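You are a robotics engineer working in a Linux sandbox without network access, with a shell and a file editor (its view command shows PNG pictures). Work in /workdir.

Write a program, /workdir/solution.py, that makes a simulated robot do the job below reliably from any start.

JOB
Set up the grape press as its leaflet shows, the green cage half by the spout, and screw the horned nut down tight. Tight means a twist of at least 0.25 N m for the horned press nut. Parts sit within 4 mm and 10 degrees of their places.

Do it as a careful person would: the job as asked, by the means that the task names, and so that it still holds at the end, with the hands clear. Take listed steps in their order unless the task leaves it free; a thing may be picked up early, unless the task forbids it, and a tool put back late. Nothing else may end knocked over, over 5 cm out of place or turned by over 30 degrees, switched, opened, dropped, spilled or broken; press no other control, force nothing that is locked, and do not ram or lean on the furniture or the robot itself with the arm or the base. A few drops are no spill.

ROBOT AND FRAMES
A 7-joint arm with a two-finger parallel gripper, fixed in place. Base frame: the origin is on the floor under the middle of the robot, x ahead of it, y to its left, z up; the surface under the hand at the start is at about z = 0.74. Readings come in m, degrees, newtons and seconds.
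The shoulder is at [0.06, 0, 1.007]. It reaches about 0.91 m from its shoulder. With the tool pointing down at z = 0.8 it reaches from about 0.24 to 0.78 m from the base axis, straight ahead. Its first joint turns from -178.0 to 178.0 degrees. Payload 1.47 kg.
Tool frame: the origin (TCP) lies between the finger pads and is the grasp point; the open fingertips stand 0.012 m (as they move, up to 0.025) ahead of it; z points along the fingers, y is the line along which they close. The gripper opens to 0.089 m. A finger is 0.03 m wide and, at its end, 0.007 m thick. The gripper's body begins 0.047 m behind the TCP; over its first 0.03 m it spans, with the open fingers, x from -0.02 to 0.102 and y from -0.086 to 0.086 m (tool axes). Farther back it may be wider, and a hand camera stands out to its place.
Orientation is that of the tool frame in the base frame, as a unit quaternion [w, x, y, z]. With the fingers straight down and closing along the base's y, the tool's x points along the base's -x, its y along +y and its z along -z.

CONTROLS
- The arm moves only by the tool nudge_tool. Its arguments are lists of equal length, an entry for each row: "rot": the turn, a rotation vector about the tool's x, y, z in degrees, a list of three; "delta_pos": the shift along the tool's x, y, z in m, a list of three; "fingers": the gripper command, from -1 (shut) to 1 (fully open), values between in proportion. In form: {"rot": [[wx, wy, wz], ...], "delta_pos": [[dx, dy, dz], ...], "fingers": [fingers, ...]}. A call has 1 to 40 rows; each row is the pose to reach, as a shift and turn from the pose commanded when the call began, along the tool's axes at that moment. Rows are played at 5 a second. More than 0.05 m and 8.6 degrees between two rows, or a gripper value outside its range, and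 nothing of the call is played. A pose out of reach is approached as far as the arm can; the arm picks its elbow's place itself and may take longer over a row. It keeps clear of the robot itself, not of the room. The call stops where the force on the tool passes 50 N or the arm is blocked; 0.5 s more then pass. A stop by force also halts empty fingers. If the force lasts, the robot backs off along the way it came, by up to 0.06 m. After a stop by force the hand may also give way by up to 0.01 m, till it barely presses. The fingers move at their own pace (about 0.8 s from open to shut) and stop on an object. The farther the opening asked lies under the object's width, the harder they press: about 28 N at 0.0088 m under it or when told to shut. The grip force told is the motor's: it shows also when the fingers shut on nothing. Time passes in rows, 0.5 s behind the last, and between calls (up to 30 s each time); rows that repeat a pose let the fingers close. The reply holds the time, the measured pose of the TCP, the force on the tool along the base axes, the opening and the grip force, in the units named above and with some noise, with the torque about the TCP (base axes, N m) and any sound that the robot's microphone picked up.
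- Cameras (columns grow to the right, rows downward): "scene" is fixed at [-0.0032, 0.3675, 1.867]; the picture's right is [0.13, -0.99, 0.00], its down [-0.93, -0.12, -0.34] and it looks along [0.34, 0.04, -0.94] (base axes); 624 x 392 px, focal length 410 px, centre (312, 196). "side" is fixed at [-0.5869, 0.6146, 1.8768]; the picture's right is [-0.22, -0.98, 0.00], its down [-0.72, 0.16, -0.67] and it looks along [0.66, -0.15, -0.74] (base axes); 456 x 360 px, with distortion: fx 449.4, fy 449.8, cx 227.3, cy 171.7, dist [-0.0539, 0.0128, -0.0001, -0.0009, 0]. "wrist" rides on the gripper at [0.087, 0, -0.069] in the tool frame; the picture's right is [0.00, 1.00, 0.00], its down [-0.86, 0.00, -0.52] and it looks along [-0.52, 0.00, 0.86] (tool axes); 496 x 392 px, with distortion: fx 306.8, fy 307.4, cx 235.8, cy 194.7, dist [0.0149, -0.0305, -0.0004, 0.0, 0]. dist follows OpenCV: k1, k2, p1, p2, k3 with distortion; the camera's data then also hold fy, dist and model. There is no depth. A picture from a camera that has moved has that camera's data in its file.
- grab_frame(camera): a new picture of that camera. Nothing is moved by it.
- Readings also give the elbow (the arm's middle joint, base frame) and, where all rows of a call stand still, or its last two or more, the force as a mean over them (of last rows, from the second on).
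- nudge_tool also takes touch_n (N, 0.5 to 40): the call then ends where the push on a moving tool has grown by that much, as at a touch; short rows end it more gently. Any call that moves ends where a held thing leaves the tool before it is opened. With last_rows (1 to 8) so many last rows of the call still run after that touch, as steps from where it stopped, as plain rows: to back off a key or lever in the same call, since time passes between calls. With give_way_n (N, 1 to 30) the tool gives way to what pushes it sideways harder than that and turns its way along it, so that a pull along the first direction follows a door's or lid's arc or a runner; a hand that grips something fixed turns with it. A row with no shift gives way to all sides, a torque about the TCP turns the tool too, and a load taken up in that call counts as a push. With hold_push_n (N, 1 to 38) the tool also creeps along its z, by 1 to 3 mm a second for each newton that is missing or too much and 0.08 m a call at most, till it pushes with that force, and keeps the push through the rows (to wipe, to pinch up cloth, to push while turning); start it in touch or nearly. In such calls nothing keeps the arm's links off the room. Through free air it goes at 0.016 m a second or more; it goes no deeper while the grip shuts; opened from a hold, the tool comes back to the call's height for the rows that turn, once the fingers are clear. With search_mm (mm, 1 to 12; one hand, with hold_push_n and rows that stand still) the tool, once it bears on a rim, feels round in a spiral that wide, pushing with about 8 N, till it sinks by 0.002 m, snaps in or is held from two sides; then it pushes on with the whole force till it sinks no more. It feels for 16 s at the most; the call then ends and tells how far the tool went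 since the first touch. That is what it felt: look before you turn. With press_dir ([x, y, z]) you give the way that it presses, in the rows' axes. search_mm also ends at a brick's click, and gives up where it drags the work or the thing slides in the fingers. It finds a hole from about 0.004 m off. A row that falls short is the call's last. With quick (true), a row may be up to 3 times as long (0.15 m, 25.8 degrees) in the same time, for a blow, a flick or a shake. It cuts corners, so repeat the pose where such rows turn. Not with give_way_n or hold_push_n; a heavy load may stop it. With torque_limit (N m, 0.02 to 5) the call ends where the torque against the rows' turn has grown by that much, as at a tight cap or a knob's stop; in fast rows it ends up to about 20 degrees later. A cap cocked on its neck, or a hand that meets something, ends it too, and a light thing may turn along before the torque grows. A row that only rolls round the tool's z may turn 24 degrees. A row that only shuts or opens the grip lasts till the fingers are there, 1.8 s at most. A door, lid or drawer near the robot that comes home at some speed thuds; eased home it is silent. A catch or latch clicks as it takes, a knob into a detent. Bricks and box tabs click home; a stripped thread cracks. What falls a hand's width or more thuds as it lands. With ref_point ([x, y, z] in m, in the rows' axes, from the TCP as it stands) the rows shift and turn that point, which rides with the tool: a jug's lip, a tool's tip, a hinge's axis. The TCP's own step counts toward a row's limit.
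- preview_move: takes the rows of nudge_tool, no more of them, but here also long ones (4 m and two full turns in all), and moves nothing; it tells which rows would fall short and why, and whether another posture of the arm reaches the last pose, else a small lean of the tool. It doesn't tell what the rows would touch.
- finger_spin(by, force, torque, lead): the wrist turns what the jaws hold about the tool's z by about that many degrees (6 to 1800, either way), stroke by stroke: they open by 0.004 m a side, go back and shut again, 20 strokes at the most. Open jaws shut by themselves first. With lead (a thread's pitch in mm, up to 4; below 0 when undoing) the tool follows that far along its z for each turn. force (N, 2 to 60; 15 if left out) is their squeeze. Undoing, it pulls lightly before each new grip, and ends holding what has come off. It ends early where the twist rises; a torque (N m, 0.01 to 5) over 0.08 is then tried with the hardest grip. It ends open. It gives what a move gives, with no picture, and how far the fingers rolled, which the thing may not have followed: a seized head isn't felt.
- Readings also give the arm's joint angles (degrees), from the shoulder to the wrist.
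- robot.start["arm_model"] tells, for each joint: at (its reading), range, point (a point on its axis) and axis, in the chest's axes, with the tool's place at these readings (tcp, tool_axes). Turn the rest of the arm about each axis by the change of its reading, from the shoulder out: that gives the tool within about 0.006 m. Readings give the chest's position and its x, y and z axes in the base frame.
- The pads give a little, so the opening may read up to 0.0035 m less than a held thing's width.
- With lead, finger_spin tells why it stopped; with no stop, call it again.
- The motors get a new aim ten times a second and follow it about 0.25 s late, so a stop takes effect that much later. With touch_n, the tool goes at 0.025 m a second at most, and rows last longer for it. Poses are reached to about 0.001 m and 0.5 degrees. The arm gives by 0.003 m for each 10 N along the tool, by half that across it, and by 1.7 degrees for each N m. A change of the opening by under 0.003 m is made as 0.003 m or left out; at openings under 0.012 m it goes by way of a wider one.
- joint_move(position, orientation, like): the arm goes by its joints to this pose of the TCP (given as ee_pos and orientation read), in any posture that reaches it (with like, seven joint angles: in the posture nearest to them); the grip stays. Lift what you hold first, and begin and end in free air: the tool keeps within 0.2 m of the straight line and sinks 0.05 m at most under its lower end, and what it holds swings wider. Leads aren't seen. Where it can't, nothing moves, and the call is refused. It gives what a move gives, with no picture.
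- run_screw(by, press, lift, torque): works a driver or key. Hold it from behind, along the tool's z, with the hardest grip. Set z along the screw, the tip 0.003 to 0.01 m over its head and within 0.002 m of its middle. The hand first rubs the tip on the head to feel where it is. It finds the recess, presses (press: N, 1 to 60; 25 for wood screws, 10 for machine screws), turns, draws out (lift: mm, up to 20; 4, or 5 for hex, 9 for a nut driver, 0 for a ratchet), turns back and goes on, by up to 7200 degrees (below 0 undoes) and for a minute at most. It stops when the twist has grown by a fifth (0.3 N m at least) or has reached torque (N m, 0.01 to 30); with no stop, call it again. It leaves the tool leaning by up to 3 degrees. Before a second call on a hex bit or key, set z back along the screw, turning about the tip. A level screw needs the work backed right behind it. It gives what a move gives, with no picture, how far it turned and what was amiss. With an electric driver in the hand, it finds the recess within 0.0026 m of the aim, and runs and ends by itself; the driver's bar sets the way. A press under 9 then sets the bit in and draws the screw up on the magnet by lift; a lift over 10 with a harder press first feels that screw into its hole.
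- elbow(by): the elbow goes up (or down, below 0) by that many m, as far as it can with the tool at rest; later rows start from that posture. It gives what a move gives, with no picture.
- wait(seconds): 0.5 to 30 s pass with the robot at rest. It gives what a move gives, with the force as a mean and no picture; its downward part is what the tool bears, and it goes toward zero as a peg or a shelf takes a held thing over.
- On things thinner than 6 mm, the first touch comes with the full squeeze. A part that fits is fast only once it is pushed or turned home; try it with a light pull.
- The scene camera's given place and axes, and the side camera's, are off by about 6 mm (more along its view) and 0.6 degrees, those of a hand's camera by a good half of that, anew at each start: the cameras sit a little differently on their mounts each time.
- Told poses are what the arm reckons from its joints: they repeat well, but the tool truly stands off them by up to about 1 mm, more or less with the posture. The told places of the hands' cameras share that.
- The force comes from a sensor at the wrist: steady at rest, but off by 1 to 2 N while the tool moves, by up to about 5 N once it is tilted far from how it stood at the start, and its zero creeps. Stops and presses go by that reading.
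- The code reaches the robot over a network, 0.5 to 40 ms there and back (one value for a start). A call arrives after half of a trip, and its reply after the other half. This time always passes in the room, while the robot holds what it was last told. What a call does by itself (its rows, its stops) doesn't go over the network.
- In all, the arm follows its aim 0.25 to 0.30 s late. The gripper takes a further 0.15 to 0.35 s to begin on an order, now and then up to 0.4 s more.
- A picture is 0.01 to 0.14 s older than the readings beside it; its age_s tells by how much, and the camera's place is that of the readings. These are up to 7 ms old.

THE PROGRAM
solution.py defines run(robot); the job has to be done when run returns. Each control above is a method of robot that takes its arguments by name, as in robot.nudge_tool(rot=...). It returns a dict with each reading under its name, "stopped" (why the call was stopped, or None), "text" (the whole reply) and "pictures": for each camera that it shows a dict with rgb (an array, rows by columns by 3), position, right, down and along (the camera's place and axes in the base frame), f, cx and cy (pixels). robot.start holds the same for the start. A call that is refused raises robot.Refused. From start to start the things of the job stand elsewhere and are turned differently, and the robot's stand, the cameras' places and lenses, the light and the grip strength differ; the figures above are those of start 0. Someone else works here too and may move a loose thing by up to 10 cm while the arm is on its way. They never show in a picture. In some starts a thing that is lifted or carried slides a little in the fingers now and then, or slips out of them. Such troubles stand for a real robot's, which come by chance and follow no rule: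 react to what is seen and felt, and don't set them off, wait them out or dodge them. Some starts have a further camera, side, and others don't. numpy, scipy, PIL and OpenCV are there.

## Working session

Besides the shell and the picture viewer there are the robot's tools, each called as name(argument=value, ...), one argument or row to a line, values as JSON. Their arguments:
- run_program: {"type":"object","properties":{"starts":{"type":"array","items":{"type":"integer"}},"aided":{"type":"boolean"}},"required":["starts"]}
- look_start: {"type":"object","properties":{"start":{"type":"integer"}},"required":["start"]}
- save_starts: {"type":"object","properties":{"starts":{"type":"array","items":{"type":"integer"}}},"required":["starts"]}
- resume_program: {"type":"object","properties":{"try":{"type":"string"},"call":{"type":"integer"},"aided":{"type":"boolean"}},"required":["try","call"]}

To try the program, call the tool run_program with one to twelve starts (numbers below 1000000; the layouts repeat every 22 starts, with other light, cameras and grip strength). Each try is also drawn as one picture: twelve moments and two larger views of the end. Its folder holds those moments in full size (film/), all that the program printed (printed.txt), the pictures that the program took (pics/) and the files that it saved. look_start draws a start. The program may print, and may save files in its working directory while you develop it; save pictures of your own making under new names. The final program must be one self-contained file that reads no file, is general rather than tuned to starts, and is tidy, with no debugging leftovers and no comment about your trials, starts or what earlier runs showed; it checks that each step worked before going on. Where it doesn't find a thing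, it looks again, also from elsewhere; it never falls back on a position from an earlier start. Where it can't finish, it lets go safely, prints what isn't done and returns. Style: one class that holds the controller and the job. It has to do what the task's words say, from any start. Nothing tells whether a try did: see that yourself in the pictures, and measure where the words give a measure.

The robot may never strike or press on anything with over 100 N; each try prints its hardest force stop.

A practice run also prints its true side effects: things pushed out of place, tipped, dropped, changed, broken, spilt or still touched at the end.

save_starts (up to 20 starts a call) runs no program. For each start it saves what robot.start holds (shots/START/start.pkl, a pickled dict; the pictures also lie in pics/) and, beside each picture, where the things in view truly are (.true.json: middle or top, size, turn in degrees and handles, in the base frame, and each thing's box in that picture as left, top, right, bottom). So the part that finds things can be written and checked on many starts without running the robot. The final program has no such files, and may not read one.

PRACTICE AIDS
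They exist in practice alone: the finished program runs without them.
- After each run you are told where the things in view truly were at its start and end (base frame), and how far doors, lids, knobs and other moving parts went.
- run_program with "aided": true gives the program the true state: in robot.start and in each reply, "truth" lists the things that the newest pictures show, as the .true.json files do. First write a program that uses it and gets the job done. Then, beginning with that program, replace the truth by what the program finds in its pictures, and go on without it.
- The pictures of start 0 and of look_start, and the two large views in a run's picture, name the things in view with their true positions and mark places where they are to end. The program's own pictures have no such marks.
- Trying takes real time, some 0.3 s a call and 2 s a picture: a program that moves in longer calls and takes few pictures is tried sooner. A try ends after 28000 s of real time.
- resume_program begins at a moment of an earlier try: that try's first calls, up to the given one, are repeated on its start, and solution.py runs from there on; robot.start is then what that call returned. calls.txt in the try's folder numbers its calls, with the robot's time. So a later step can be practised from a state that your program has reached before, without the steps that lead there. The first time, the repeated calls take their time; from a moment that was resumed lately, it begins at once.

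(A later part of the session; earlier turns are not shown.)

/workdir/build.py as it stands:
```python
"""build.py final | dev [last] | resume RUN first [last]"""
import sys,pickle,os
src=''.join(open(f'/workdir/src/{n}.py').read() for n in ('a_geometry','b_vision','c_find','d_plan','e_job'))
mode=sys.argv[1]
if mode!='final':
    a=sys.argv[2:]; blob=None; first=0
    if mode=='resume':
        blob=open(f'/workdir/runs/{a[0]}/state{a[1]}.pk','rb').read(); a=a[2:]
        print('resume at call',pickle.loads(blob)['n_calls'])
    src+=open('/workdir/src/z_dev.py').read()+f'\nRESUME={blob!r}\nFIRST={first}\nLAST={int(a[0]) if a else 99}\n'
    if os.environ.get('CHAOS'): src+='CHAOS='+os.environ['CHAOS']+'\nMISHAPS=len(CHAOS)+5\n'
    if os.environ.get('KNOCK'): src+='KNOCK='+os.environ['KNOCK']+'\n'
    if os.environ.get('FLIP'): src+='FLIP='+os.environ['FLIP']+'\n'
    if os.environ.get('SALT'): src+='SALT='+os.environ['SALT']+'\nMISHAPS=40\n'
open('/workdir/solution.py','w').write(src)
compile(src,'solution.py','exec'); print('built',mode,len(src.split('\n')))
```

```bash
cd /workdir && sed -n 470,916p src/e_job.py
```

```text
                return Bag(thing=thing, way=way, pose=pose, opening=way.width + 2 * play,
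                           approach=approach, cost=cost)
        return None

    def place_plan(self, task, way, seat, things):
        """How to bring a part that is held with this grip to the seat: its pose there and a cost."""
        options, over = [], SPINDLE_TOP + LEEWAY + SAG - task.seat[2, 3] / MM
        for exact in (seat @ frame(yaw=turn) for turn in turns(task.name)):
            for pose in self.fudges(task.name, way, exact):
                angles = posture(self.arm, pose @ way.tool)
                if angles is not None and posture(self.arm, raised(pose, over) @ way.tool) is not None:
                    cost = norm(untwist(inv(exact) @ pose)) / 3 + abs(angles[6]) / 200
                    options.append(Bag(pose=pose, cost=cost))
        best = None
        for option in sorted(options, key=lambda option: option.cost):
            if best and option.cost + 1 >= best.cost:
                break
            clear = self.room(option.pose @ way.tool, way.width + 4, things)
            option.cost += 6 / max(clear, 0.1)
            if clear >= 0.5 and (not best or option.cost < best.cost):
                best = option
        return best

    def fudges(self, name, way, pose):
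        """Poses at or close by the seat: a block may have to leave room for the inner finger."""
        if name != "block":
            return [pose]
        outward = -np.sign(apply(inv(pose), self.press.pose[:3, 3])[1])
        end = np.sign(way.pads[0, 3])
        return [pose @ frame(0, outward * out, 0, outward * end * yaw)
                for out, yaw in ((0, 0), (0.4, 2), (0.7, 3.5), (1.0, 5))]

    def racked(self, thing):
        return thing.name in RACKED and tilt(thing.pose) < 10 and thing.pose[2, 3] < self.table + 0.025

    def strays(self):
        """The loose parts that lie in the press or on other things, the highest first."""
        return highest_first(thing for thing in self.loose()
                             if not self.racked(thing) and rests_on(thing, self.others(thing)))

    def plan(self, task):
        """The next move toward this task. Parts that lie in the way are cleared first."""
        parts, strays = [thing for thing in self.loose() if thing.name == task.name], self.strays()
        if len(strays) > 1 or strays and strays[0].name != task.name:
            parts, plan = strays, self.to_rack(strays[0]) or self.detour(strays[:1])
        elif parts:
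            parts, things = strays or parts, self.others(strays[0]) if strays else self.things
            plan = (self.direct(task, parts, things) or self.to_rack(parts[0])
                    or self.detour(parts, task, things))
        else:
            raise RuntimeError(f"the {task.label} was not found")
        return plan or self.make_room(parts[0])

    def make_room(self, part):
        """A way to move off one of the loose parts that hem this one in."""
        points = apply(part.pose, part.shape.points)
        gaps = [(gap(points, [other], 50), other) for other in self.loose()
                if other is not part and not self.racked(other)]
        for distance, other in sorted(gaps, key=lambda item: item[0]):
            plan = distance < 50 and self.detour([other], shunned=[part])
            if plan:
                return plan
        raise RuntimeError(f"no way was found to take the {part.name}")

    def to_rack(self, part):
        """A way to stand a fallen part in the slot of the rack that it came from, if there is one."""
        slot = self.slots.get(part.name)
        return slot and not self.racked(part) and self.direct(slot, [part], self.others(part))

    def direct(self, task, parts, things):
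        """The cheapest way to take one of these parts straight to the seat, if there is one."""
        seat, best = self.press.pose @ task.seat, None
        for way in sorted(self.grips(task.name), key=lambda way: way.cost):
            if best and way.cost + 2.3 >= best.cost:
                break
            place = self.place_plan(task, way, seat, things)
            picks = (self.pick_plan(part, way, self.others(part)) for part in parts if place)
            for pick in filter(None, picks):
                cost = pick.cost + place.cost + norm(pick.pose[:3, 3] - seat[:3, 3]) * 4 * (len(parts) > 1)
                if not best or cost < best.cost:
                    best = Bag(pick=pick, task=task, seat=place.pose, cost=cost)
        return best

    def detour(self, parts, task=None, things=None, shunned=()):
        """A way to move one of these parts to a free spot on the table; with a task, to one from
        which it can go on to its seat. If it can't be turned upright yet, it is moved as it lies."""
        name = parts[0].name
        ways = sorted(self.grips(name) + self.rough_grips(name), key=lambda way: (way.slack, way.cost))
        picks = [self.pick_plan(part, way, self.others(part)) for part in parts for way in ways]
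        picks = sorted(filter(None, picks), key=lambda pick: pick.cost + 2 * pick.pose[2, 2])
        ends = sorted((way for way in ways if task and way.slack < 5),
                      key=lambda way: not self.place_plan(task, way, self.press.pose @ task.seat, things))
        for angle in (*SET_DOWNS.get(name, (0, 25, 45, 65, 75)), None):
            options = ((p, p.thing.pose if angle is None else tipped(p.way, angle)) for p in picks)
            for pick, turn in islice((o for o in options if from_above(name, o[1], o[0].way)), 6):
                if angle is None:
                    onward = (way for way in ways if from_above(name, np.eye(4), way))
                else:
                    onward = ends if not 0 < angle < 80 else []
                onward = list(islice((way for way in onward if from_above(name, turn, way)), 4))
                there = Bag(name=name, shape=pick.thing.shape, pose=pick.thing.pose)
                others = self.others(pick.thing)
                for there.pose in islice(self.free_spots(pick.thing, turn, shunned), 72):
                    plans = (self.pick_plan(there, way, others, angle is not None) for way in onward)
                    if self.pick_plan(there, pick.way, others, True) and (not onward or any(plans)):
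                        return Bag(pick=pick, task=step(name, name), seat=there.pose)
        return None

    def free_spots(self, thing, turn, shunned):
        """Poses on the table with room round the part when it is turned like this, and well
        away from the shunned things; those that are near and in easy reach come first."""
        points, middle = apply(turn, thing.shape.points), apply(turn, thing.shape.middle)
        rest = frame(*-middle[:2] / MM, -points[:, 2].min() / MM) @ turn
        spots = [self.press.pose @ frame(x, y) for x in range(-120, 241, 30) for y in range(-420, 421, 30)]
        others = self.others(thing)
        room = [gap(spot[None, :3, 3], others, 90) for spot in spots]
        costs = [abs(norm((spot[:3, 3] - self.arm.points[0])[:2]) - 0.5) - 3 * clear * MM
                 + 0.7 * norm((spot - thing.pose)[:2, 3]) for spot, clear in zip(spots, room)]
        for k in np.argsort(costs):
            for yaw in range(0, 360, 30) if room[k] > 30 else ():
                pose = spots[k] @ frame(yaw=yaw) @ rest
                points = apply(pose, thing.shape.points)
                inside = (points[:, :2] @ self.area[:, :2].T + self.area[:, 2]).max() < 0
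                if inside and gap(points, others) > 15 and gap(points, shunned, 61) > 60:
                    yield pose

    # ------------------------------------------------------------ handling

    def hover(self, pose, things):
        """The lowest of a few heights over the pose at which the open hand has room."""
        for height in (95, 130, 170):
            if gap(self.hand_points(raised(pose, height), OPEN), things) > 12:
                break
        return raised(pose, height)

    def grasp(self, plan):
        """Looks at the part from close by and takes it."""
        thing, way = plan.thing, plan.way
        approach = (0, 0, 0) if plan.approach is None else plan.approach
        self.focus = apply(thing.pose, thing.shape.middle)
        self.travel(self.hover(shifted(plan.pose, approach * np.array([1, 1, 0])), self.things))
        self.set_fingers(OPEN)
        fit = self.refit(thing, [self.snap()])
        if fit.mean < 0.2 and fit.count.sum() > 15:
            raise RuntimeError(f"the {thing.name} is not where it was")
        thing.pose = fit.pose
        pose = (level(thing.pose, way.pads) if tilt(thing.pose) < 4 else thing.pose) @ way.tool
        pose[2, 3] += max(0, self.table + 0.5 * MM - self.hand_points(pose, way.width)[:, 2].min())
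        self.set_fingers(plan.opening)
        self.go(raised(shifted(pose, approach), 30), touch_n=6)
        if plan.approach is not None:
            self.go(self.trimmed(shifted(pose, approach)), 2.5, touch_n=5)
        self.go(self.trimmed(pose), 2.5, touch_n=5)
        self.set_fingers(0)
        if self.width < 1.5 or abs(self.width + 0.5 - way.width) > way.slack:
            raise RuntimeError(f"the fingers closed to {self.width:.0f} mm on the {thing.name}")
        view, pads = self.snap(), self.tool @ inv(way.tool) @ way.pads
        slip = untwist(inv(pads) @ thing.pose @ way.pads) * [1, 0, 1, 0, 1, 0]
        expected = pads @ twist(slip) @ inv(way.pads)
        fit = fit_part(thing.name, expected, [view], self.others(thing), [1.5, 1.5, 0.2, 0.3, 0.3, 1.0])
        fit = fit_held(thing.name, expected, view, self.others(thing), fit)
        if fit.mean < 0.25 and fit.count.sum() > 15:
            raise RuntimeError(f"the {thing.name} does not lie in the fingers as it should")
        thing.in_hand, thing.way, thing.origin = inv(view.tool) @ fit.pose, way, fit.pose
        thing.least_width = max(1, min(self.width, way.width) - 5 - 4 * (way.slack > 5))
        if self.racked(thing):
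            x, y, z = apply(inv(self.press.pose), fit.pose[:3, 3]) / MM
            yaw = heading((inv(self.press.pose) @ fit.pose)[:, 0])
            self.slots[thing.name] = step("slot", thing.name, x, y, z, yaw, entry=30 - z)
        self.held = thing
        self.forget(thing)

    def lift(self):
        """Lifts the held part, sliding it out first if it lies under the basin's rim."""
        self.go(raised(self.aim, 3), 1.5)
        points = self.load_points(self.tool)
        if points[:, 2].min() < self.table + 0.01 and gap(points, [self.press]) < 2:
            for way in (polar(r, a)[0] for r in range(4, 80, 4) for a in range(0, 360, 20)):
                there = points + way * MM
                if gap(there, [self.press], 4) > 3 and gap(there, self.things, 1) > 0:
                    self.go(shifted(self.aim, way), 3, touch_n=6)
                    break
        self.go(raised(self.aim, 35 if self.held.name in RACKED else 12), 6)

    def inspect(self):
        """Finds the held part and the press in one picture; gives the press's pose as seen."""
        thing, view = self.held, self.snap()
        back, pads = inv(view.pose), thing.way.pads
        covers = [(other.shape, back @ other.pose) for other in self.things]
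        expected, fits = view.tool @ thing.in_hand, []
        for slid in np.arange(0, 21, 2.5):
            held = raised(expected @ pads, -slid)
            fit = fit_edges([(view, thing.shape, covers)], lambda x: [back @ held @ twist(x) @ inv(pads)],
                            [0.5, 0.3, 1.5, 0.5, 1.5, 0.5], (6, 4, 3, 2, 2))
            fit.pose, fit.mean = held @ twist(fit.x) @ inv(pads), fit.mean - 0.05 * bool(slid)
            fits.append(fit)
        fit = fit_held(thing.name, expected, view, self.things, max(fits, key=lambda fit: fit.mean))
        thing.pose = fit.pose
        if fit.mean < 0.2 and fit.count.sum() > 15:
            thing.in_hand = inv(view.tool) @ raised(expected, -45)    # it may dangle
            raise RuntimeError(f"the {thing.name} does not show in the fingers as it should")
        thing.in_hand = inv(view.tool) @ thing.pose
        return fit_part("press", self.press.pose, [view], self.others(self.press) + [thing],
                        [0.7, 0.7, 0.4, 0, 0, 0], (3, 2, 2)).pose

    def put(self, task, seat):
        """Brings the held part over its seat, lines it up by sight and sets it in."""
        thing = self.held
        local = inv(self.press.pose) @ seat
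        if thing.name == "block":    # seen from one end, it seems to lie 1 mm farther off than it does
            local = local @ frame(x=-np.sign(thing.way.pads[0, 0]))
        lobby = shifted(seat, self.press.pose[:3, :3] @ task.lobby)
        self.carry(lobby @ inv(thing.in_hand))
        if (self.tool @ thing.in_hand - lobby)[2, 3] > 20 * MM:
            self.inspect()
            self.follow([lobby @ inv(thing.in_hand)], touch_n=6)
        for wide in (0.25, 0.4):    # so much of the way in from the lobby is left for the last
            goal = self.inspect() @ local @ inv(thing.in_hand)
            beside = shifted(goal, self.press.pose[:3, :3] @ task.lobby * [wide, wide, 0])
            if gap(self.hand_points(goal, self.width), self.things) < -2:
                raise RuntimeError(f"the {thing.name} has shifted too far in the fingers")
            if not (self.move(self.trimmed(raised(beside, task.lobby[2])), 3, touch_n=6)
                    or self.move(self.trimmed(raised(beside, task.entry + 4)), 2, touch_n=6)):
                if self.lower(self.trimmed(goal), seat[2, 3], task.entry > 0):
                    return
            self.go(raised(self.aim, max(5, task.lobby[2] + (goal - self.aim)[2, 3] / MM)), 4)
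        raise RuntimeError(f"the {thing.name} did not go down to its seat")

    def lower(self, goal, floor, guided):
        """Lowers the tool to the goal and tells whether the held part has come down to the floor.
        Where a guided part catches, it is eased off and tried a little to the side."""
        asides = [(0, 0, 0), *polar(1.5, range(0, 360, 90)), *polar(3, range(30, 390, 60))]
        for aside in asides * 2 if guided else asides[:1]:
            target, height = shifted(goal, aside), (self.aim - goal)[2, 3] / MM
            if height < 15 and norm(aside) > 2:
                continue
            self.move(raised(target, height), 1, touch_n=8)
            if height < 15:
                self.move(raised(target, -5), 0.6, touch_n=3)
            elif not (self.move(raised(target, height - 10), 0.7, touch_n=5)
                      or self.move(raised(target, 5), 3, touch_n=6)):
                self.move(raised(goal, 5), 1, touch_n=8)
                self.move(raised(goal, -5), 0.6, touch_n=3)
            self.inspect()
            if self.held.pose[2, 3] - floor < 2.5 * MM:
                return True
            self.go(raised(self.aim, 2.5), 1.5)
        return False

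    def release(self):
        """Opens the fingers as far as there is room and draws them off the part."""
        thing, self.held = self.held, None
        thing.pose = self.tool @ thing.in_hand
        play = max((min(self.room(self.tool, thing.way.width + 2 * play, self.things), play), play)
                   for play in (2, 3.5, 6))[1]
        self.set_fingers(thing.way.width + 2 * play)
        self.things.append(thing)
        start = self.aim
        self.go(raised(start, 25), 5)
        self.go(self.hover(start, self.things))
        self.set_fingers(OPEN)
        return thing

    def fit_in(self, task):
        """Takes a part to its seat, or to a spot on the way, and sees that it stays there."""
        plan = self.plan(task)
        plan.pick.way.cost += 0.7    # if this try fails, another grip is preferred
        self.grasp(plan.pick)
        self.lift()
        self.put(plan.task, plan.seat)
        thing = self.release()
        if tilt(plan.seat) < 1:
            thing.pose = level(thing.pose, thing.way.pads)
            thing.pose[2, 3] = plan.seat[2, 3]
        views = [self.snap()]
        fit = self.refit(thing, views)
        if fit.mean < (0.33 if tilt(plan.seat) < 1 else 0.48):
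            raise RuntimeError(f"the {thing.name} did not stay as it was put")
        thing.pose = self.settled(thing.name, standard(thing.name, fit.pose))
        if plan.task is task:
            if not sits(thing.name, thing.pose, self.press.pose @ task.seat):
                raise RuntimeError(f"the {task.label} does not sit well")
            thing.task = task
        plan.pick.way.cost -= 0.7
        if self.to_do() and any(self.whereabouts(part, views) is not part.pose for part in self.seated()):
            raise RuntimeError("a seated part does not show in its place")

    # ------------------------------------------------------------ the nut

    def turn(self, axis, by, rate, **options):
        """Turns the tool clockwise about an upright axis, rate degrees a row, and tells why it
        was stopped, if it was."""
        n = int(abs(by) / rate) + 1
        for first in range(0, n, 40):
            turns_by = (frame(yaw=-by / n * (k + 1)) for k in range(min(40, n - first)))
            stopped = self.play([axis @ turn @ inv(axis) @ self.aim for turn in turns_by], **options)
            if stopped:
                return stopped
        return None

    def take_nut(self, nut, pose):
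        """Looks at the nut, finds it on the spindle and takes it by its hub; pose is the grip
        as expected. Gives the axis to turn the commanded pose about."""
        view, way = self.snap(), self.grips("nut")[0]
        axis = fit_part("press", self.press.pose, [view], self.others(self.press),
                        [0.7, 0.7, 0.4, 0, 0, 0], (3, 2, 2)).pose
        expected = level(pose @ inv(way.tool), np.eye(4))
        expected[:3, 3] = *axis[:2, 3], max(expected[2, 3], self.table + (NUT_SEAT - 1) * MM)
        fits = [fit_part("nut", expected @ frame(yaw=yaw), [view], self.others(nut), [0.5, 0.5, 1, 0, 0, 3])
                for yaw in (0, -12, 12, 24, 36, 48)]
        fit = max(fits, key=lambda fit: fit.mean)
        if fit.mean < 0.35:
            raise RuntimeError("the nut does not show on the spindle")
        nut.pose = fit.pose
        pose = nut.pose @ way.tool
        self.go(raised(pose, 35))
        self.go(self.trimmed(pose), 4, touch_n=5)
        pivot = self.trimmed(axis)
        self.set_fingers(0)
        if abs(self.width - way.width) > 4:
            raise RuntimeError("the fingers missed the nut's hub")
        return pivot

    def tighten(self, axis, zero):
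        """Turns on in small steps, in which the fingers come to bear on the horns, and tells
        whether the nut has withstood the twist asked. zero is the twist read in free air."""
        twists = [0.0]
        while self.reading["joint angles"][6] < 165 and len(twists) < 120:
            self.turn(axis, 0.7 if twists[-1] > 0.7 * TIGHT else 1.5, 1)
            self.call("wait", seconds=0.5)
            twists.append(self.reading["moment"][2] - zero)
            if min(twists[-2:]) > TIGHT:
                self.turn(axis, -2, 1)
                return True
        return False

    def screw_down(self):
        """Turns the nut down half a turn at a time, and tightens it once it meets its seat."""
        nut = next(thing for thing in self.things if thing.name == "nut")
        way, stiff = self.grips("nut")[0], False
        pose = min((nut.pose @ frame(yaw=yaw) @ way.tool for yaw in turns("nut")),
                   key=lambda pose: abs(self.wrist_angle(pose) + 60))
        self.travel(raised(pose, 45))
        self.set_fingers(way.width + 14)
        for _ in range(22):
            zero = self.reading["moment"][2]
            axis = self.take_nut(nut, pose)
            in_hand = inv(self.tool) @ nut.pose
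            slack = (nut.pose[2, 3] - self.table) / MM - NUT_SEAT
            if stiff and slack < 2.5:
                self.tight = self.tighten(axis, zero)
            else:
                stiff = self.turn(axis, 160 - self.reading["joint angles"][6], 2.5 if slack < 1.5 else 7,
                                  hold_push_n=4, torque_limit=0.35)
            nut.pose = level(self.tool @ in_hand, np.eye(4))
            self.set_fingers(way.width + 14)
            self.aim = self.tool
            self.go(raised(self.aim, 45), 12)
            if self.tight:
                return
            back = 180 * (self.reading["joint angles"][6] > 35)
            self.turn(axis, -back, 7.5)
            pose = nut.pose @ frame(yaw=back) @ way.tool
        raise RuntimeError("the nut did not get tight")

    def wrist_angle(self, pose):
        angles = posture(self.arm, pose)
        return np.inf if angles is None else angles[6]

    # ------------------------------------------------------------ the job

    def let_go(self):
        """Empties the hand and lifts it clear. A held part is put back where it was taken or,
        failing that, set down on what is under it."""
        try:
            self.call("wait", seconds=1)
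            if self.held:
                thing = self.held
                self.follow(self.ascent(self.aim)[:1], stride=6)
                self.put(step(thing.name, thing.name, entry=30 * (thing.name in RACKED)), thing.origin)
        except RuntimeError:
            if self.held:
                self.move(raised(self.aim, -(self.aim[2, 3] - self.table) / MM), 3, touch_n=4)
        if self.held:
            self.release()
        if self.fingers < OPEN:
            self.set_fingers(max(self.fingers, self.width + 8))
        self.move(raised(self.aim, 30), 5)
        self.follow(self.ascent(self.aim))
        self.set_fingers(OPEN)

    def recover(self):
        """Frees the hand and finds out how things lie where it was at work, and in the press."""
        self.let_go()
        views = self.look_round(np.r_[self.focus[:2], self.table + 0.04])
        if norm((self.focus - self.press.pose[:3, 3])[:2]) > 0.08:
            views += self.look_round(self.press.pose[:3, 3] + (0, 0, 0.06))
        self.review(views)
        self.search(views, [self.focus], 0.5)
        if self.to_do():
            self.check_seated(views)
        if self.missing():
            self.survey(views)
        for task, thing in product(self.to_do()[:1], self.loose()):    # it may have fallen into place
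            if thing.name == task.name and sits(thing.name, thing.pose, self.press.pose @ task.seat, 0.9):
                thing.task = task

    def to_do(self):
        return [task for task in STEPS if not any(thing.task is task for thing in self.things)]

    def work(self):
        """Does the steps in their order, and takes each up again after a mishap."""
        mishaps, upset = Counter(), False
        for _ in range(MOVES):
            try:
                if upset:
                    self.recover()
                upset = False
                if not self.to_do():
                    return self.screw_down()
                self.fit_in(self.to_do()[0])
                upset = bool(self.strays())
            except RuntimeError as error:
                upset = True
                mishaps[len(self.to_do())] += 1
                if max(mishaps.values()) >= TRIES:
                    raise
                print(f"Looking again: {error}.")
        raise RuntimeError("the job takes too many moves")

    def run(self):
        """Does the whole job, leaves the hand clear and tells what is not done."""
        try:
            self.survey(self.calibrate(*self.find_press()))
            self.work()
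        except RuntimeError as error:
            print(f"Stopping: {error}.")
        try:
            self.let_go()
        except RuntimeError as error:
            print(f"The hand may not be clear: {error}.")
        undone = [task.label for task in self.to_do()] + ["tightening the nut"] * (not self.tight)
        print("Not done: " + ", ".join(undone) + "." if undone else "The press is set up and tight.")


def run(robot):
    PressJob(robot).run()
```

```bash
cd /workdir && cat src/z_dev.py; cat sm.py; cat t32.py; cat t30.py
```

```text
# ======== development wrapper (not part of the final program) ========
import pickle, time, os, traceback, warnings
warnings.simplefilter('ignore')
np.set_printoptions(suppress=True, linewidth=200, precision=2)
_log = open('log.txt', 'w')
def log(*a): __import__('builtins').print(*a, file=_log, flush=True)
_fit_edges = fit_edges
BEFORE = []; COUNT = Counter(); ERRORS = []; FITS = []; VERBOSE = False
def fit_edges(sights, poses, spread, reaches=(6, 4, 3, 2, 2)):
    f = _fit_edges(sights, poses, spread, reaches)
    FITS.append((sights, poses(f.x), f))
    return f
def _name(model):
    return next((k for k, v in SHAPES.items() if v is model), '?')
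def _draw(view, items, f=2):
    im = (255 * (view.raw[..., ::-1] / 255.) ** 0.75).astype(np.uint8)
    im = cv2.resize(im, None, fx=f, fy=f, interpolation=cv2.INTER_CUBIC)
    for s, T, o in items:
        e = visible_edges(view, s, T, o)
        if not len(e): continue
        uv, n, off, w = search_edges(view, e, T, 2)
        for p, a, b in zip(uv, off, w):
            cv2.circle(im, tuple(int(round(c * 16)) for c in (p + .5) * f - .5), 14, (0, 255, 0) if abs(a) < 0.9 and b > 0.4 else (255, 0, 255), -1, cv2.LINE_AA, 4)
    return im
_make_view = make_view
def make_view(picture, tcp=None, opening=None):
    v = _make_view(picture, tcp, opening); v.raw = picture['rgb']; v.picture = dict(picture); return v

class Dev(PressJob):
    moments = []; n_calls = 0; n_pic = 0; last_view = None
    def rel(self, T):
        P = self.press.pose if self.press else np.eye(4)
        U = inv(P) @ T
        return '[%.1f %.1f %.1f|%.1f %.1f %.1f]' % (*(U[:3,3]/MM), *Rotation.from_matrix(U[:3,:3]).as_euler('ZYX',degrees=True))
    def call(self, control, **a):
        w0 = self.width
        self.n_calls += 1
        try:
            s = super().call(control, **a)
        except RuntimeError:
            log('  LOST', self.n_calls, self.rel(self.tool), self.reading['text'][:600].replace('\n', ' '), np.array(a.get('delta_pos', []))[:4].round(3).tolist())
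            raise
        self.n_calls -= s == 'refused'
        r = self.reading
        if control == 'wait': self.moments = self.moments[-20:] + [r['moment'][2]]
        opt = {k: v for k, v in a.items() if k not in ('rot', 'delta_pos', 'fingers', 'position', 'orientation', 'like', 'seconds')}
        if (control != 'wait' and (self.fingers < OPEN or control != 'joint_move') and (VERBOSE or norm(r['contact_force']) > 3.5 or abs(self.width - w0) > 1 and self.fingers == 0)) or s:
            log(f"  {self.n_calls} {control[:5]}{len(a.get('rot',[]))} t{r['time_s']} {self.rel(self.tool)} F{r['contact_force']} w{self.width:.1f}", *[f'{k}={v}' for k, v in opt.items()], ('STOP ' + s[:60]) if s else '')
        return s
    def flush(self):
        v = self.last_view
        if v is not None:
            items = [(m, T, c, f.mean) for sights, poses, f in FITS[-30:] for (w, m, c), T in zip(sights, poses) if w is v]
            items = [a[:3] for a in items if not any(b[0] is a[0] and b[3] > a[3] and norm(b[1][:3,3] - a[1][:3,3]) < .012 for b in items)]
            cv2.imwrite(f'p{self.n_pic:03d}.jpg', _draw(v, items), [1, 88])
        FITS.clear()
    def snap(self):
        self.flush()
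        v = super().snap(); self.n_calls += 1; self.n_pic += 1; self.last_view = v
        state = dict(v.picture, tcp=self.reading['ee_pos'], q=self.reading['orientation'], width=self.reading['gripper_width'], mount=self.mount,
                     things=[(t.name, t.pose) for t in self.things], held=self.held and (self.held.name, self.held.in_hand, self.held.way.pads))
        pickle.dump(state, open(f'p{self.n_pic:03d}.pkl', 'wb'))
        log(f'  pic {self.n_pic}')
        return v
    def mark(self, name, a):
        k = len(STEPS) if name == 'screw_down' else next((k for k, t in enumerate(STEPS) if a and t is a[0]), 'r')
        if k != 'r' and k >= LAST: raise KeyboardInterrupt
        log(f'=== step {k} after call {self.n_calls}')
        for tag in ([k] if not os.path.exists(f'state{k}.pk') else []) + [f'c{self.n_calls}']:
            pickle.dump(dict(self.state(), upset=k == 'r'), open(f'state{tag}.pk', 'wb'))
    def state(self):
        return dict(fingers=self.fingers, mount=self.mount, table=self.table, press=self.press, things=self.things, held=self.held, aim=self.aim, area=self.area, tight=self.tight, slots=self.slots, focus=self.focus, n_calls=self.n_calls, n_pic=self.n_pic)

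def _wrap(name, quiet=False):
    inner = getattr(PressJob, name)
    def outer(self, *a, **k):
        t = time.process_time(); n = len(FITS)
        if name in ('fit_in', 'screw_down', 'recover'): self.mark(name, a)
        if name == 'recover': BEFORE[:] = [t.pose for t in self.loose()]
        if name == 'fit_in':
            COUNT[id(a[0])] += 1
            if COUNT[id(a[0])] > 8: skip(self, a[0], 'too many tries'); return
        if not quiet: log(f'> {name}', *[getattr(x, 'label', getattr(x, 'name', '')) for x in a])
        try:
            r = inner(self, *a, **k)
        except RuntimeError as e:
            log(f'! {name}: {e}')
            if name == 'fit_in':
                ERRORS.append(str(e))
                if 'dropped' not in str(e) and (ERRORS[-7:] == [str(e)] * 7 or ERRORS[-2:] == [str(e)] * 2 and ('no way' in str(e) or 'not found' in str(e))): skip(self, a[0], e)
            raise
        REPORT.get(name, lambda *x: None)(self, a, r)
        if time.process_time() - t > 3 and name not in ('fit_in',): log(f'  ({name} took {time.process_time()-t:.1f}s cpu)')
        return r
    setattr(Dev, name, outer)
def _fits(n): return ' | '.join(f'{_name(s[0][1])} {f.mean:.2f} n{f.count.sum()} {f.x[:6]}' for s, p, f in FITS[-n:])
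def _things(self):
    for t in self.things: log('   ', t.name, self.rel(t.pose), t.task.label if t.task else '')
REPORT = dict(
    calibrate=lambda s, a, r: log('  press', s.press.pose[:3, 3] / MM, heading(s.press.pose[:, 0]).round(2), 'mount', untwist(inv(CAMERA) @ s.mount), FITS[-1][2].support),
    survey=lambda s, a, r: (_things(s), log('  missing', s.missing())),
    plan=lambda s, a, r: log('  plan', r and f'{r.pick.thing.name} {s.rel(r.pick.thing.pose)} lean {180-tilt(r.pick.pose):.0f} app {r.pick.approach} pads {untwist(r.pick.way.pads)[:3]} {Rotation.from_matrix(r.pick.way.pads[:3,:3]).as_euler("ZYX",degrees=True)[:2]} tcp {untwist(r.pick.way.tool)[2]:.1f} open {r.pick.opening} cost {getattr(r,"cost",-1):.1f} seat {s.rel(r.seat)}'),
    inspect=lambda s, a, r: log('  fits', '[', max(f.mean for _,_,f in FITS[-10:-1]).__round__(2), ']', _fits(1), 'inhand', untwist(inv(inv(s.held.way.tool)@s.held.way.pads)@s.held.in_hand@s.held.way.pads).round(1), '-> held', s.rel(s.held.pose)),
    grasp=lambda s, a, r: log('  grasp', _fits(1)),
    check_seated=lambda s, a, r: s.strays() and log('# check', 'strays', *[t.name + s.rel(t.pose) for t in s.strays()]),
    whereabouts=lambda s, a, r: r is not a[0].pose and log('# where', len(a[1]), a[0].name, s.rel(a[0].pose), '->', r is not None and s.rel(r)),
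    relocate=lambda s, a, r: (len(a[1]) > 1 and r.mean < 0.65 and r.count.sum() > 30 or norm(untwist(inv(a[0].pose) @ r.pose)) > 5) and log(f'  relocate {len(a[1])} {a[0].name} {s.rel(a[0].pose)} -> {s.rel(r.pose)} {r.mean:.2f} n{r.count.sum()}'),
    recover=lambda s, a, r: log('# now', *[f'{t.name}{s.rel(t.pose)}' for t in s.loose() if not any(abs(t.pose - p).max() < .03 and norm((t.pose - p)[:3, 3]) < .006 for p in BEFORE)], 'todo', len(PressJob.to_do(s)), *s.missing()),
    take_nut=lambda s, a, r: log('  nut', s.rel(next(t for t in s.things if t.name == 'nut').pose), np.array([f.mean for _,_,f in FITS[-7:]])),
    tighten=lambda s, a, r: log('  tighten', r, a[1], s.moments[-14:]),
    turn=lambda s, a, r: a[1] > 2 and log('  turn', round(a[1]), a[2], s.rel(s.tool), s.reading['contact_force'], s.reading['moment'], s.reading['joint angles'][6], r and r[:30]),
    carry=lambda s, a, r: None,
    refit=lambda s, a, r: len(a) == 2 and (r.mean < 0.4 and r.count.sum() > 50 if getattr(a[0], 'task', None) else len(a[1]) == 1) and log('  refit', _fits(1), '->', s.rel(r.pose)),
)
for _n in ('calibrate', 'survey', 'plan', 'grasp', 'lift', 'put', 'release', 'fit_in', 'recover', 'screw_down', 'let_go'): _wrap(_n)
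for _n in ('inspect', 'refit', 'carry', 'take_nut', 'turn', 'tighten', 'check_seated', 'whereabouts', 'relocate'): _wrap(_n, True)
def _glide(self, goals, *a, **k):
    if len(goals) > 1:
        P = np.array([(inv(self.press.pose) @ g @ self.held.in_hand)[:3, 3] / MM for g in goals]) if self.held else np.zeros((1, 3))
        log('  way', len(goals), ' '.join('%d,%d,%d' % tuple(p) for p in P[np.linspace(0, len(P) - 1, 8).astype(int)]))
    return PressJob.glide(self, goals, *a, **k)
Dev.glide = _glide

_hunt = hunt
def hunt(name, views, things, centre, *guesses):
    F = _hunt(name, views, things, centre, *guesses); m = SHAPES[name].middle
    if not F: return F
    second = next((f for f in F if norm(apply(f.pose, m) - apply(F[0].pose, m)) > .012), F[-1])
    log(f'  hunt {name} {F[0].proof:.2f} ({F[0].mean:.2f}; next {second.proof:.2f}) at', JOB.rel(F[0].pose), 'pics', JOB.n_pic, 'centre', (apply(inv(JOB.press.pose), centre) / MM)[:2].round())
    FITS.append(([(v, SHAPES[looks(name, F[0].pose)], []) for v in views], [inv(v.pose) @ F[0].pose for v in views], F[0]))
    return F
CHAOS = {}; SALT = None; SKIPPED = set()
def skip(job, task, e):
    k = next(k for k, t in enumerate(STEPS) if t is task)
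    print(f'gave up {k}: {e}'); log(f'# GAVE UP {k}'); ERRORS.append('')
    if SALT is None: raise KeyboardInterrupt
    SKIPPED.update({10: (10, 11, 12, 13), 11: (11, 12, 13)}.get(k, (k,)) if k in (0, 1, 10, 11, 12, 13) else [j for j in range(k, 17) if not 10 <= j <= 13])
    for t in job.strays() + [t for t in job.loose() if t.name == task.name and not job.racked(t)]:
        if t.name in KINDS: KINDS[t.name].count -= 1; t.name = 'junk'
    for n in job.missing(): KINDS[n].count -= 1
def to_do(self):
    todo = [t for t in PressJob.to_do(self) if not any(t is STEPS[k] for k in SKIPPED)]
    if not todo and (SKIPPED or SALT is not None and SALT % 2): raise KeyboardInterrupt
    return todo
Dev.to_do = to_do
_print = print
def print(*a):
    if not str(a[0]).startswith('Looking'): _print(*a)
def _play(self, poses, **o):
    k = next(k for k, t in enumerate(STEPS) if t is self.to_do()[0]) if self.held and self.to_do() else None
    if getattr(self, 'carrying', 0) and CHAOS.get(k) and getattr(self, 'for_real', 1):
        f = CHAOS[k].pop(0) if isinstance(CHAOS[k], list) else CHAOS.pop(k); COUNT[id(STEPS[k])] = 0
        n = min(37, max(1, int(len(poses) * f)))
        keep = self.fingers
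        rows = np.array([untwist(inv(self.aim) @ p) for p in poses[:n + 3]])
        f = [-1.0] * n + [float(2 * min(OPEN, self.width + 8) / OPEN - 1)] * 3
        name = self.held.name; self.focus = apply(poses[n - 1] @ self.held.in_hand, self.held.shape.middle)
        log('# DROP', name, JOB.rel(poses[n - 1] @ self.held.in_hand)); self.held = None
        self.call('nudge_tool', rot=rows[:, 3:].tolist(), delta_pos=(rows[:, :3] * MM).tolist(), fingers=f[:len(rows)])
        self.aim = self.tool; self.fingers = min(OPEN, self.width)
        raise RuntimeError(f'dropped {name}')
    return PressJob.play(self, poses, **o)
Dev.play = _play
_put = Dev.put
def put(self, task, seat):
    self.for_real = any(task is t for t in STEPS)
    return _put(self, task, seat)
Dev.put = put
TRIES = 60; MOVES = 200
KNOCK = None; KNOCKS = {}
_fit_in = Dev.fit_in
def fit_in(self, task):
    k = next(k for k, t in enumerate(STEPS) if t is task)
    if k in KNOCKS:
        rng = np.random.default_rng(KNOCKS.pop(k)); COUNT.clear()
        top = [t for t in self.seated() if t.name in ('block', 'board')][-2:]
        self.set_fingers(14)
        for _ in range(300):
            t = top[rng.integers(2)]; d = polar(1, rng.uniform(0, 360))[0]
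            p = apply(t.pose, np.array([rng.uniform(-45, 45), 0, 15] if t.name == 'block' else [42, 0, 26]) * MM)
            pose = downward(0, 0, 0, bearing(self.arm, p) + rng.uniform(-90, 90), 0)
            pose[:3, 3] = p + (0, 0, fingertip(14) * MM) - d * 0.05
            if self.room(pose, 14, self.things) < 2: continue
            n = next((n for n in range(1, 50) if gap(self.hand_points(shifted(pose, d * n), 14), [t], 1, overhangs=True) <= 0), None)
            if n is None: continue
            end = shifted(pose, d * (n + rng.uniform(5, 11)))
            if gap(self.hand_points(end, 14), self.others(t), 2, overhangs=True) > 1 and posture(self.arm, raised(pose, 100)) is not None: break
        else:
            log('# no knock'); return _fit_in(self, task)
        self.travel(raised(pose, 100)); self.go(pose, 8, touch_n=6); self.move(end, 2, touch_n=4); self.move(pose, 4); self.go(raised(pose, 100))
        self.set_fingers(OPEN); log('# KNOCK', t.name, self.rel(t.pose), (apply(inv(self.press.pose), end[:3, 3]) - apply(inv(self.press.pose), shifted(pose, d * n)[:3, 3]))[:2] / MM)
        if rng.random() < 0.5:
            self.focus = p; raise RuntimeError('dropped a knock')
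    return _fit_in(self, task)
Dev.fit_in = fit_in
FLIP = {}
_plan = Dev.plan
def plan(self, task):
    k = next(k for k, t in enumerate(STEPS) if t is task)
    if k in FLIP:
        old = SET_DOWNS.get(task.name); SET_DOWNS[task.name] = (FLIP.pop(k),)
        keep = too_flat; globals()['too_flat'] = lambda pose: pose[2, 2] > -0.2 or abs(pose[2, 1]) > 0.7
        p = self.detour([t for t in self.loose() if t.name == task.name][:1])
        globals()['too_flat'] = keep
        SET_DOWNS.pop(task.name)
        if old: SET_DOWNS[task.name] = old
        log('# FLIP', self.rel(p.seat))
        return p
    return _plan(self, task)
Dev.plan = plan
_carry = Dev.carry
def carry(self, goal):
    self.carrying = 1
    try: return _carry(self, goal)
    finally: self.carrying = 0
Dev.carry = carry

def restore(job, blob):
    job.focus = None
    vars(job).update(pickle.loads(blob))
    for t in job.things + [job.held] * bool(job.held):
        if t.name in SHAPES: t.shape = SHAPES[t.name]
        if hasattr(t, 'loose'):
            t.task = None if t.loose or t.name not in RESTS else min((k for k in STEPS if k.name == t.name), key=lambda k: norm((job.press.pose @ k.seat - t.pose)[:3, 3]) + norm(apply(job.press.pose @ k.seat, t.shape.middle) - apply(t.pose, t.shape.middle)))
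            del t.loose
        elif t.task: t.task = min((k for k in STEPS if k.name == t.name), key=lambda k: norm(k.seat - t.task.seat))

def run(robot):
    global JOB
    JOB = job = Dev(robot)
    if SALT is not None:
        rng = np.random.default_rng(SALT + int(robot.start['pictures']['wrist']['rgb'].sum()))
        CHAOS.update({k: rng.uniform(0.05, 0.98) for k in range(17) if rng.random() < (0.3 if 4 <= k <= 9 else 0.6)})
    if KNOCK is not None:
        rng = np.random.default_rng(KNOCK + int(robot.start['pictures']['wrist']['rgb'].sum()))
        KNOCKS[int(rng.choice([4, 5, 6, 6, 7, 8, 8, 9, 10, 10]))] = int(rng.integers(1000))
    try:
        if RESUME:
            restore(job, RESUME)
            if job.focus is None: job.focus = job.aim[:3, 3]
            if getattr(job, 'upset', False): job.recover()
            job.work(); job.let_go()
            print('to do', len(job.to_do()), 'tight', job.tight)
        else:
            job.run()
    except KeyboardInterrupt:
        pass
    except RuntimeError as e:
        print('failed:', e)
    finally:
        log('=== step end'); _things(job)
        job.flush()
"""sm.py RUNNUMBER: compact summary"""
import sys,glob,re
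for d in sorted(glob.glob(f'/workdir/runs/{sys.argv[1]}_start*'),key=lambda d:int(d.split('start')[-1])):
    L=open(d+'/log.txt').read().split('\n'); step='-'; out=[]; last=0; err=''; pic=0; at=0; shown=None; catch=0
    def put(s):
        global shown
        if shown!=step: out.append(f'\n  s{step}'); shown=step
        out.append(s)
    for l in L:
        if l.startswith('=== step') and l.split()[2] not in('r','end'): step=l.split()[2]; last=0; at=l.split()[-1]
        if l.startswith('> grasp'): last=0; catch=0
        if l.startswith('  pic'): pic=l.split()[1]
        if re.search('touch_n=[568] STOP',l):
            catch+=1
            if catch in(1,4,10): put(f'catch{catch}')
        m=re.search(r'inhand \[(.*?)\]',l)
        if m:
            v=[float(x) for x in m.group(1).split()]
            n=sum(x*x for x in v[:3])**.5
            if abs(n-last)>3.5 or max(map(abs,v[3:]))>5 and not last: put(f'slide{n:.0f}/{max(map(abs,v[3:])):.0f}')
            last=n
        if l.startswith('! ') and l.split(': ',1)[1]!=err:
            err=l.split(': ',1)[1]
            if 'dropped' not in err: put(f'@{at} p{pic} '+l[2:80].replace('the ',''))
        if l.startswith('> fit_in'): err=''
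        if l.startswith('# '): put(f'@{at} '*('DROP' in l)+re.sub(r'(\d)\.\d\b',r'\1',l[2:150]).replace('-0 ','0 ').replace(' 0 0]',']').replace(' 0 -0]',']')+';')
        if l.startswith('  missing') and '[]' not in l: put(l.strip())
        if l.startswith('  plan') and 'cost -1' in l: put('staged:'+l.split()[1])
    print(d.split('/')[-1],'last step',step,*out)
import glob,re,numpy as np,collections
np.set_printoptions(precision=2,suppress=True,linewidth=200)
S=collections.defaultdict(list)
def V(s): return np.array([float(x) for x in re.split(r'[ |]+',s.strip())])
for d in sorted(glob.glob('runs/04[27]_start*')+glob.glob('runs/052_start*')):
    txt=open(d+'/log.txt').read()
    m=re.search(r'press \[(.*?)\] (\S+) mount',txt); pyaw=float(m.group(2))
    for part in txt.split('=== step ')[1:]:
        k=part.split()[0]
        if not k.isdigit() or '\n! ' in part or 'cost -1' in part: continue
        p=re.search(r'plan (\w+) \[(.*?)\] lean (\d+).*pads \[(.*?)\] \[(.*?)\] tcp (\S+).*seat \[(.*?)\]',part)
        if not p: continue
        ins=re.findall(r'press \S+ n\d+ \[(.*?)\] inhand \[(.*?)\] -> held \[(.*?)\]',part)
        rf=re.findall(r'refit \w+ \S+ n\d+ \[.*?\] -> \[(.*?)\]',part)
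        if len(rf)<2 or len(ins)<2: continue
        seat=V(p.group(7)); a=np.radians(seat[3]+V(p.group(5))[0]); R=np.array([[np.cos(a),np.sin(a)],[-np.sin(a),np.cos(a)]])
        b=np.radians(pyaw); P=np.array([[np.cos(b),np.sin(b)],[-np.sin(b),np.cos(b)]])
        S[int(k),p.group(1)].append([*V(ins[-2][1])[:3],*(R@P@V(ins[-2][0])[:2]),*(R@(V(ins[-1][2])-seat)[:2]),*(R@(V(rf[1])-seat)[:2]),int(p.group(3))])
print('inhand xyz | pressfit xy | held-seat xy | after-seat xy (pads axes) lean')
for k in sorted(S):
    A=np.array(S[k]); print(k,len(A),np.median(A,0),'sd',(np.percentile(A,84,0)-np.percentile(A,16,0))[:9]/2)
import numpy as np,re
T={81:"393 427 850 -138;396 426 802 40;356 466 802 49;394 466 826 132;354 429 826 -47;358 468 850 41",
82:"396 425 802 -140;357 467 802 -131;394 466 826 133;354 429 826 -47;357 466 850 -140;393 425 850 41",
83:"395 426 802 -140;392 465 826 -44;355 427 826 136;356 466 802 48;356 465 850 -134;395 427 850 46",
84:"396 426 802 40;357 468 802 49;395 465 826 132;354 429 826 133;358 468 850 41;393 427 850 42",
85:"396 427 802 40;356 466 802 49;394 464 826 132;356 428 826 -48;358 467 850 41;393 426 850 42",
87:"396 426 802 41;355 466 802 50;392 465 826 135;355 426 826 136;355 463 850 46;395 426 850 46",
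88:"395 425 802 -140;356 466 802 50;393 465 826 -46;356 427 826 135;356 466 850 44;394 426 850 44",
89:"395 425 850 51;395 427 802 40;356 466 802 50;393 465 826 135;356 426 826 -45;356 464 850 46",
90:"395 426 802 -140;355 465 802 50;393 465 826 135;355 426 826 136;357 463 850 46;396 425 850 46",
91:"355 466 802 -130;396 427 802 40;394 466 826 135;356 427 826 -45;358 466 850 43;396 427 850 44",
92:"396 425 802 50;358 466 802 48;395 427 850 44;358 465 850 -137;395 465 826 -47;355 428 826 134"}
c=np.array([374.77,445.48]); R=np.array([[-.7071,-.7071],[.7071,-.7071]])
for s,t in T.items():
    B=np.array([[float(x) for x in b.split()] for b in t.split(';')])
    P=(B[:,:2]-c)@R.T
    L=open(f'runs/052_start{s}/log.txt').read().split('=== step end')[1]
    E=np.array([[float(x) for x in re.split(r'[ |]',m)] for m in re.findall(r'block \[(.*?)\]',L)])
    out=[]
    for k in np.lexsort((P.sum(1),B[:,2])):
        e=min((e for e in E if abs(e[2]+752-B[k,2])<5),key=lambda e:np.hypot(*(e[:2]-P[k])))
        nom=np.round(P[k]/27)*27; d=P[k]-nom; de=e[:2]-nom
        out.append('%4.1f %4.1f %2.0f (%4.1f %4.1f %2.0f)'%(*d,(B[k,3]+135+45)%90-45,*de,(e[3]+45)%90-45))
    print(s,' | '.join(out), re.search(r'plate \[(.*?)\]',L).group(1))
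```

```bash
cd /workdir && python3 build.py dev
```

```text
built dev 2178
```

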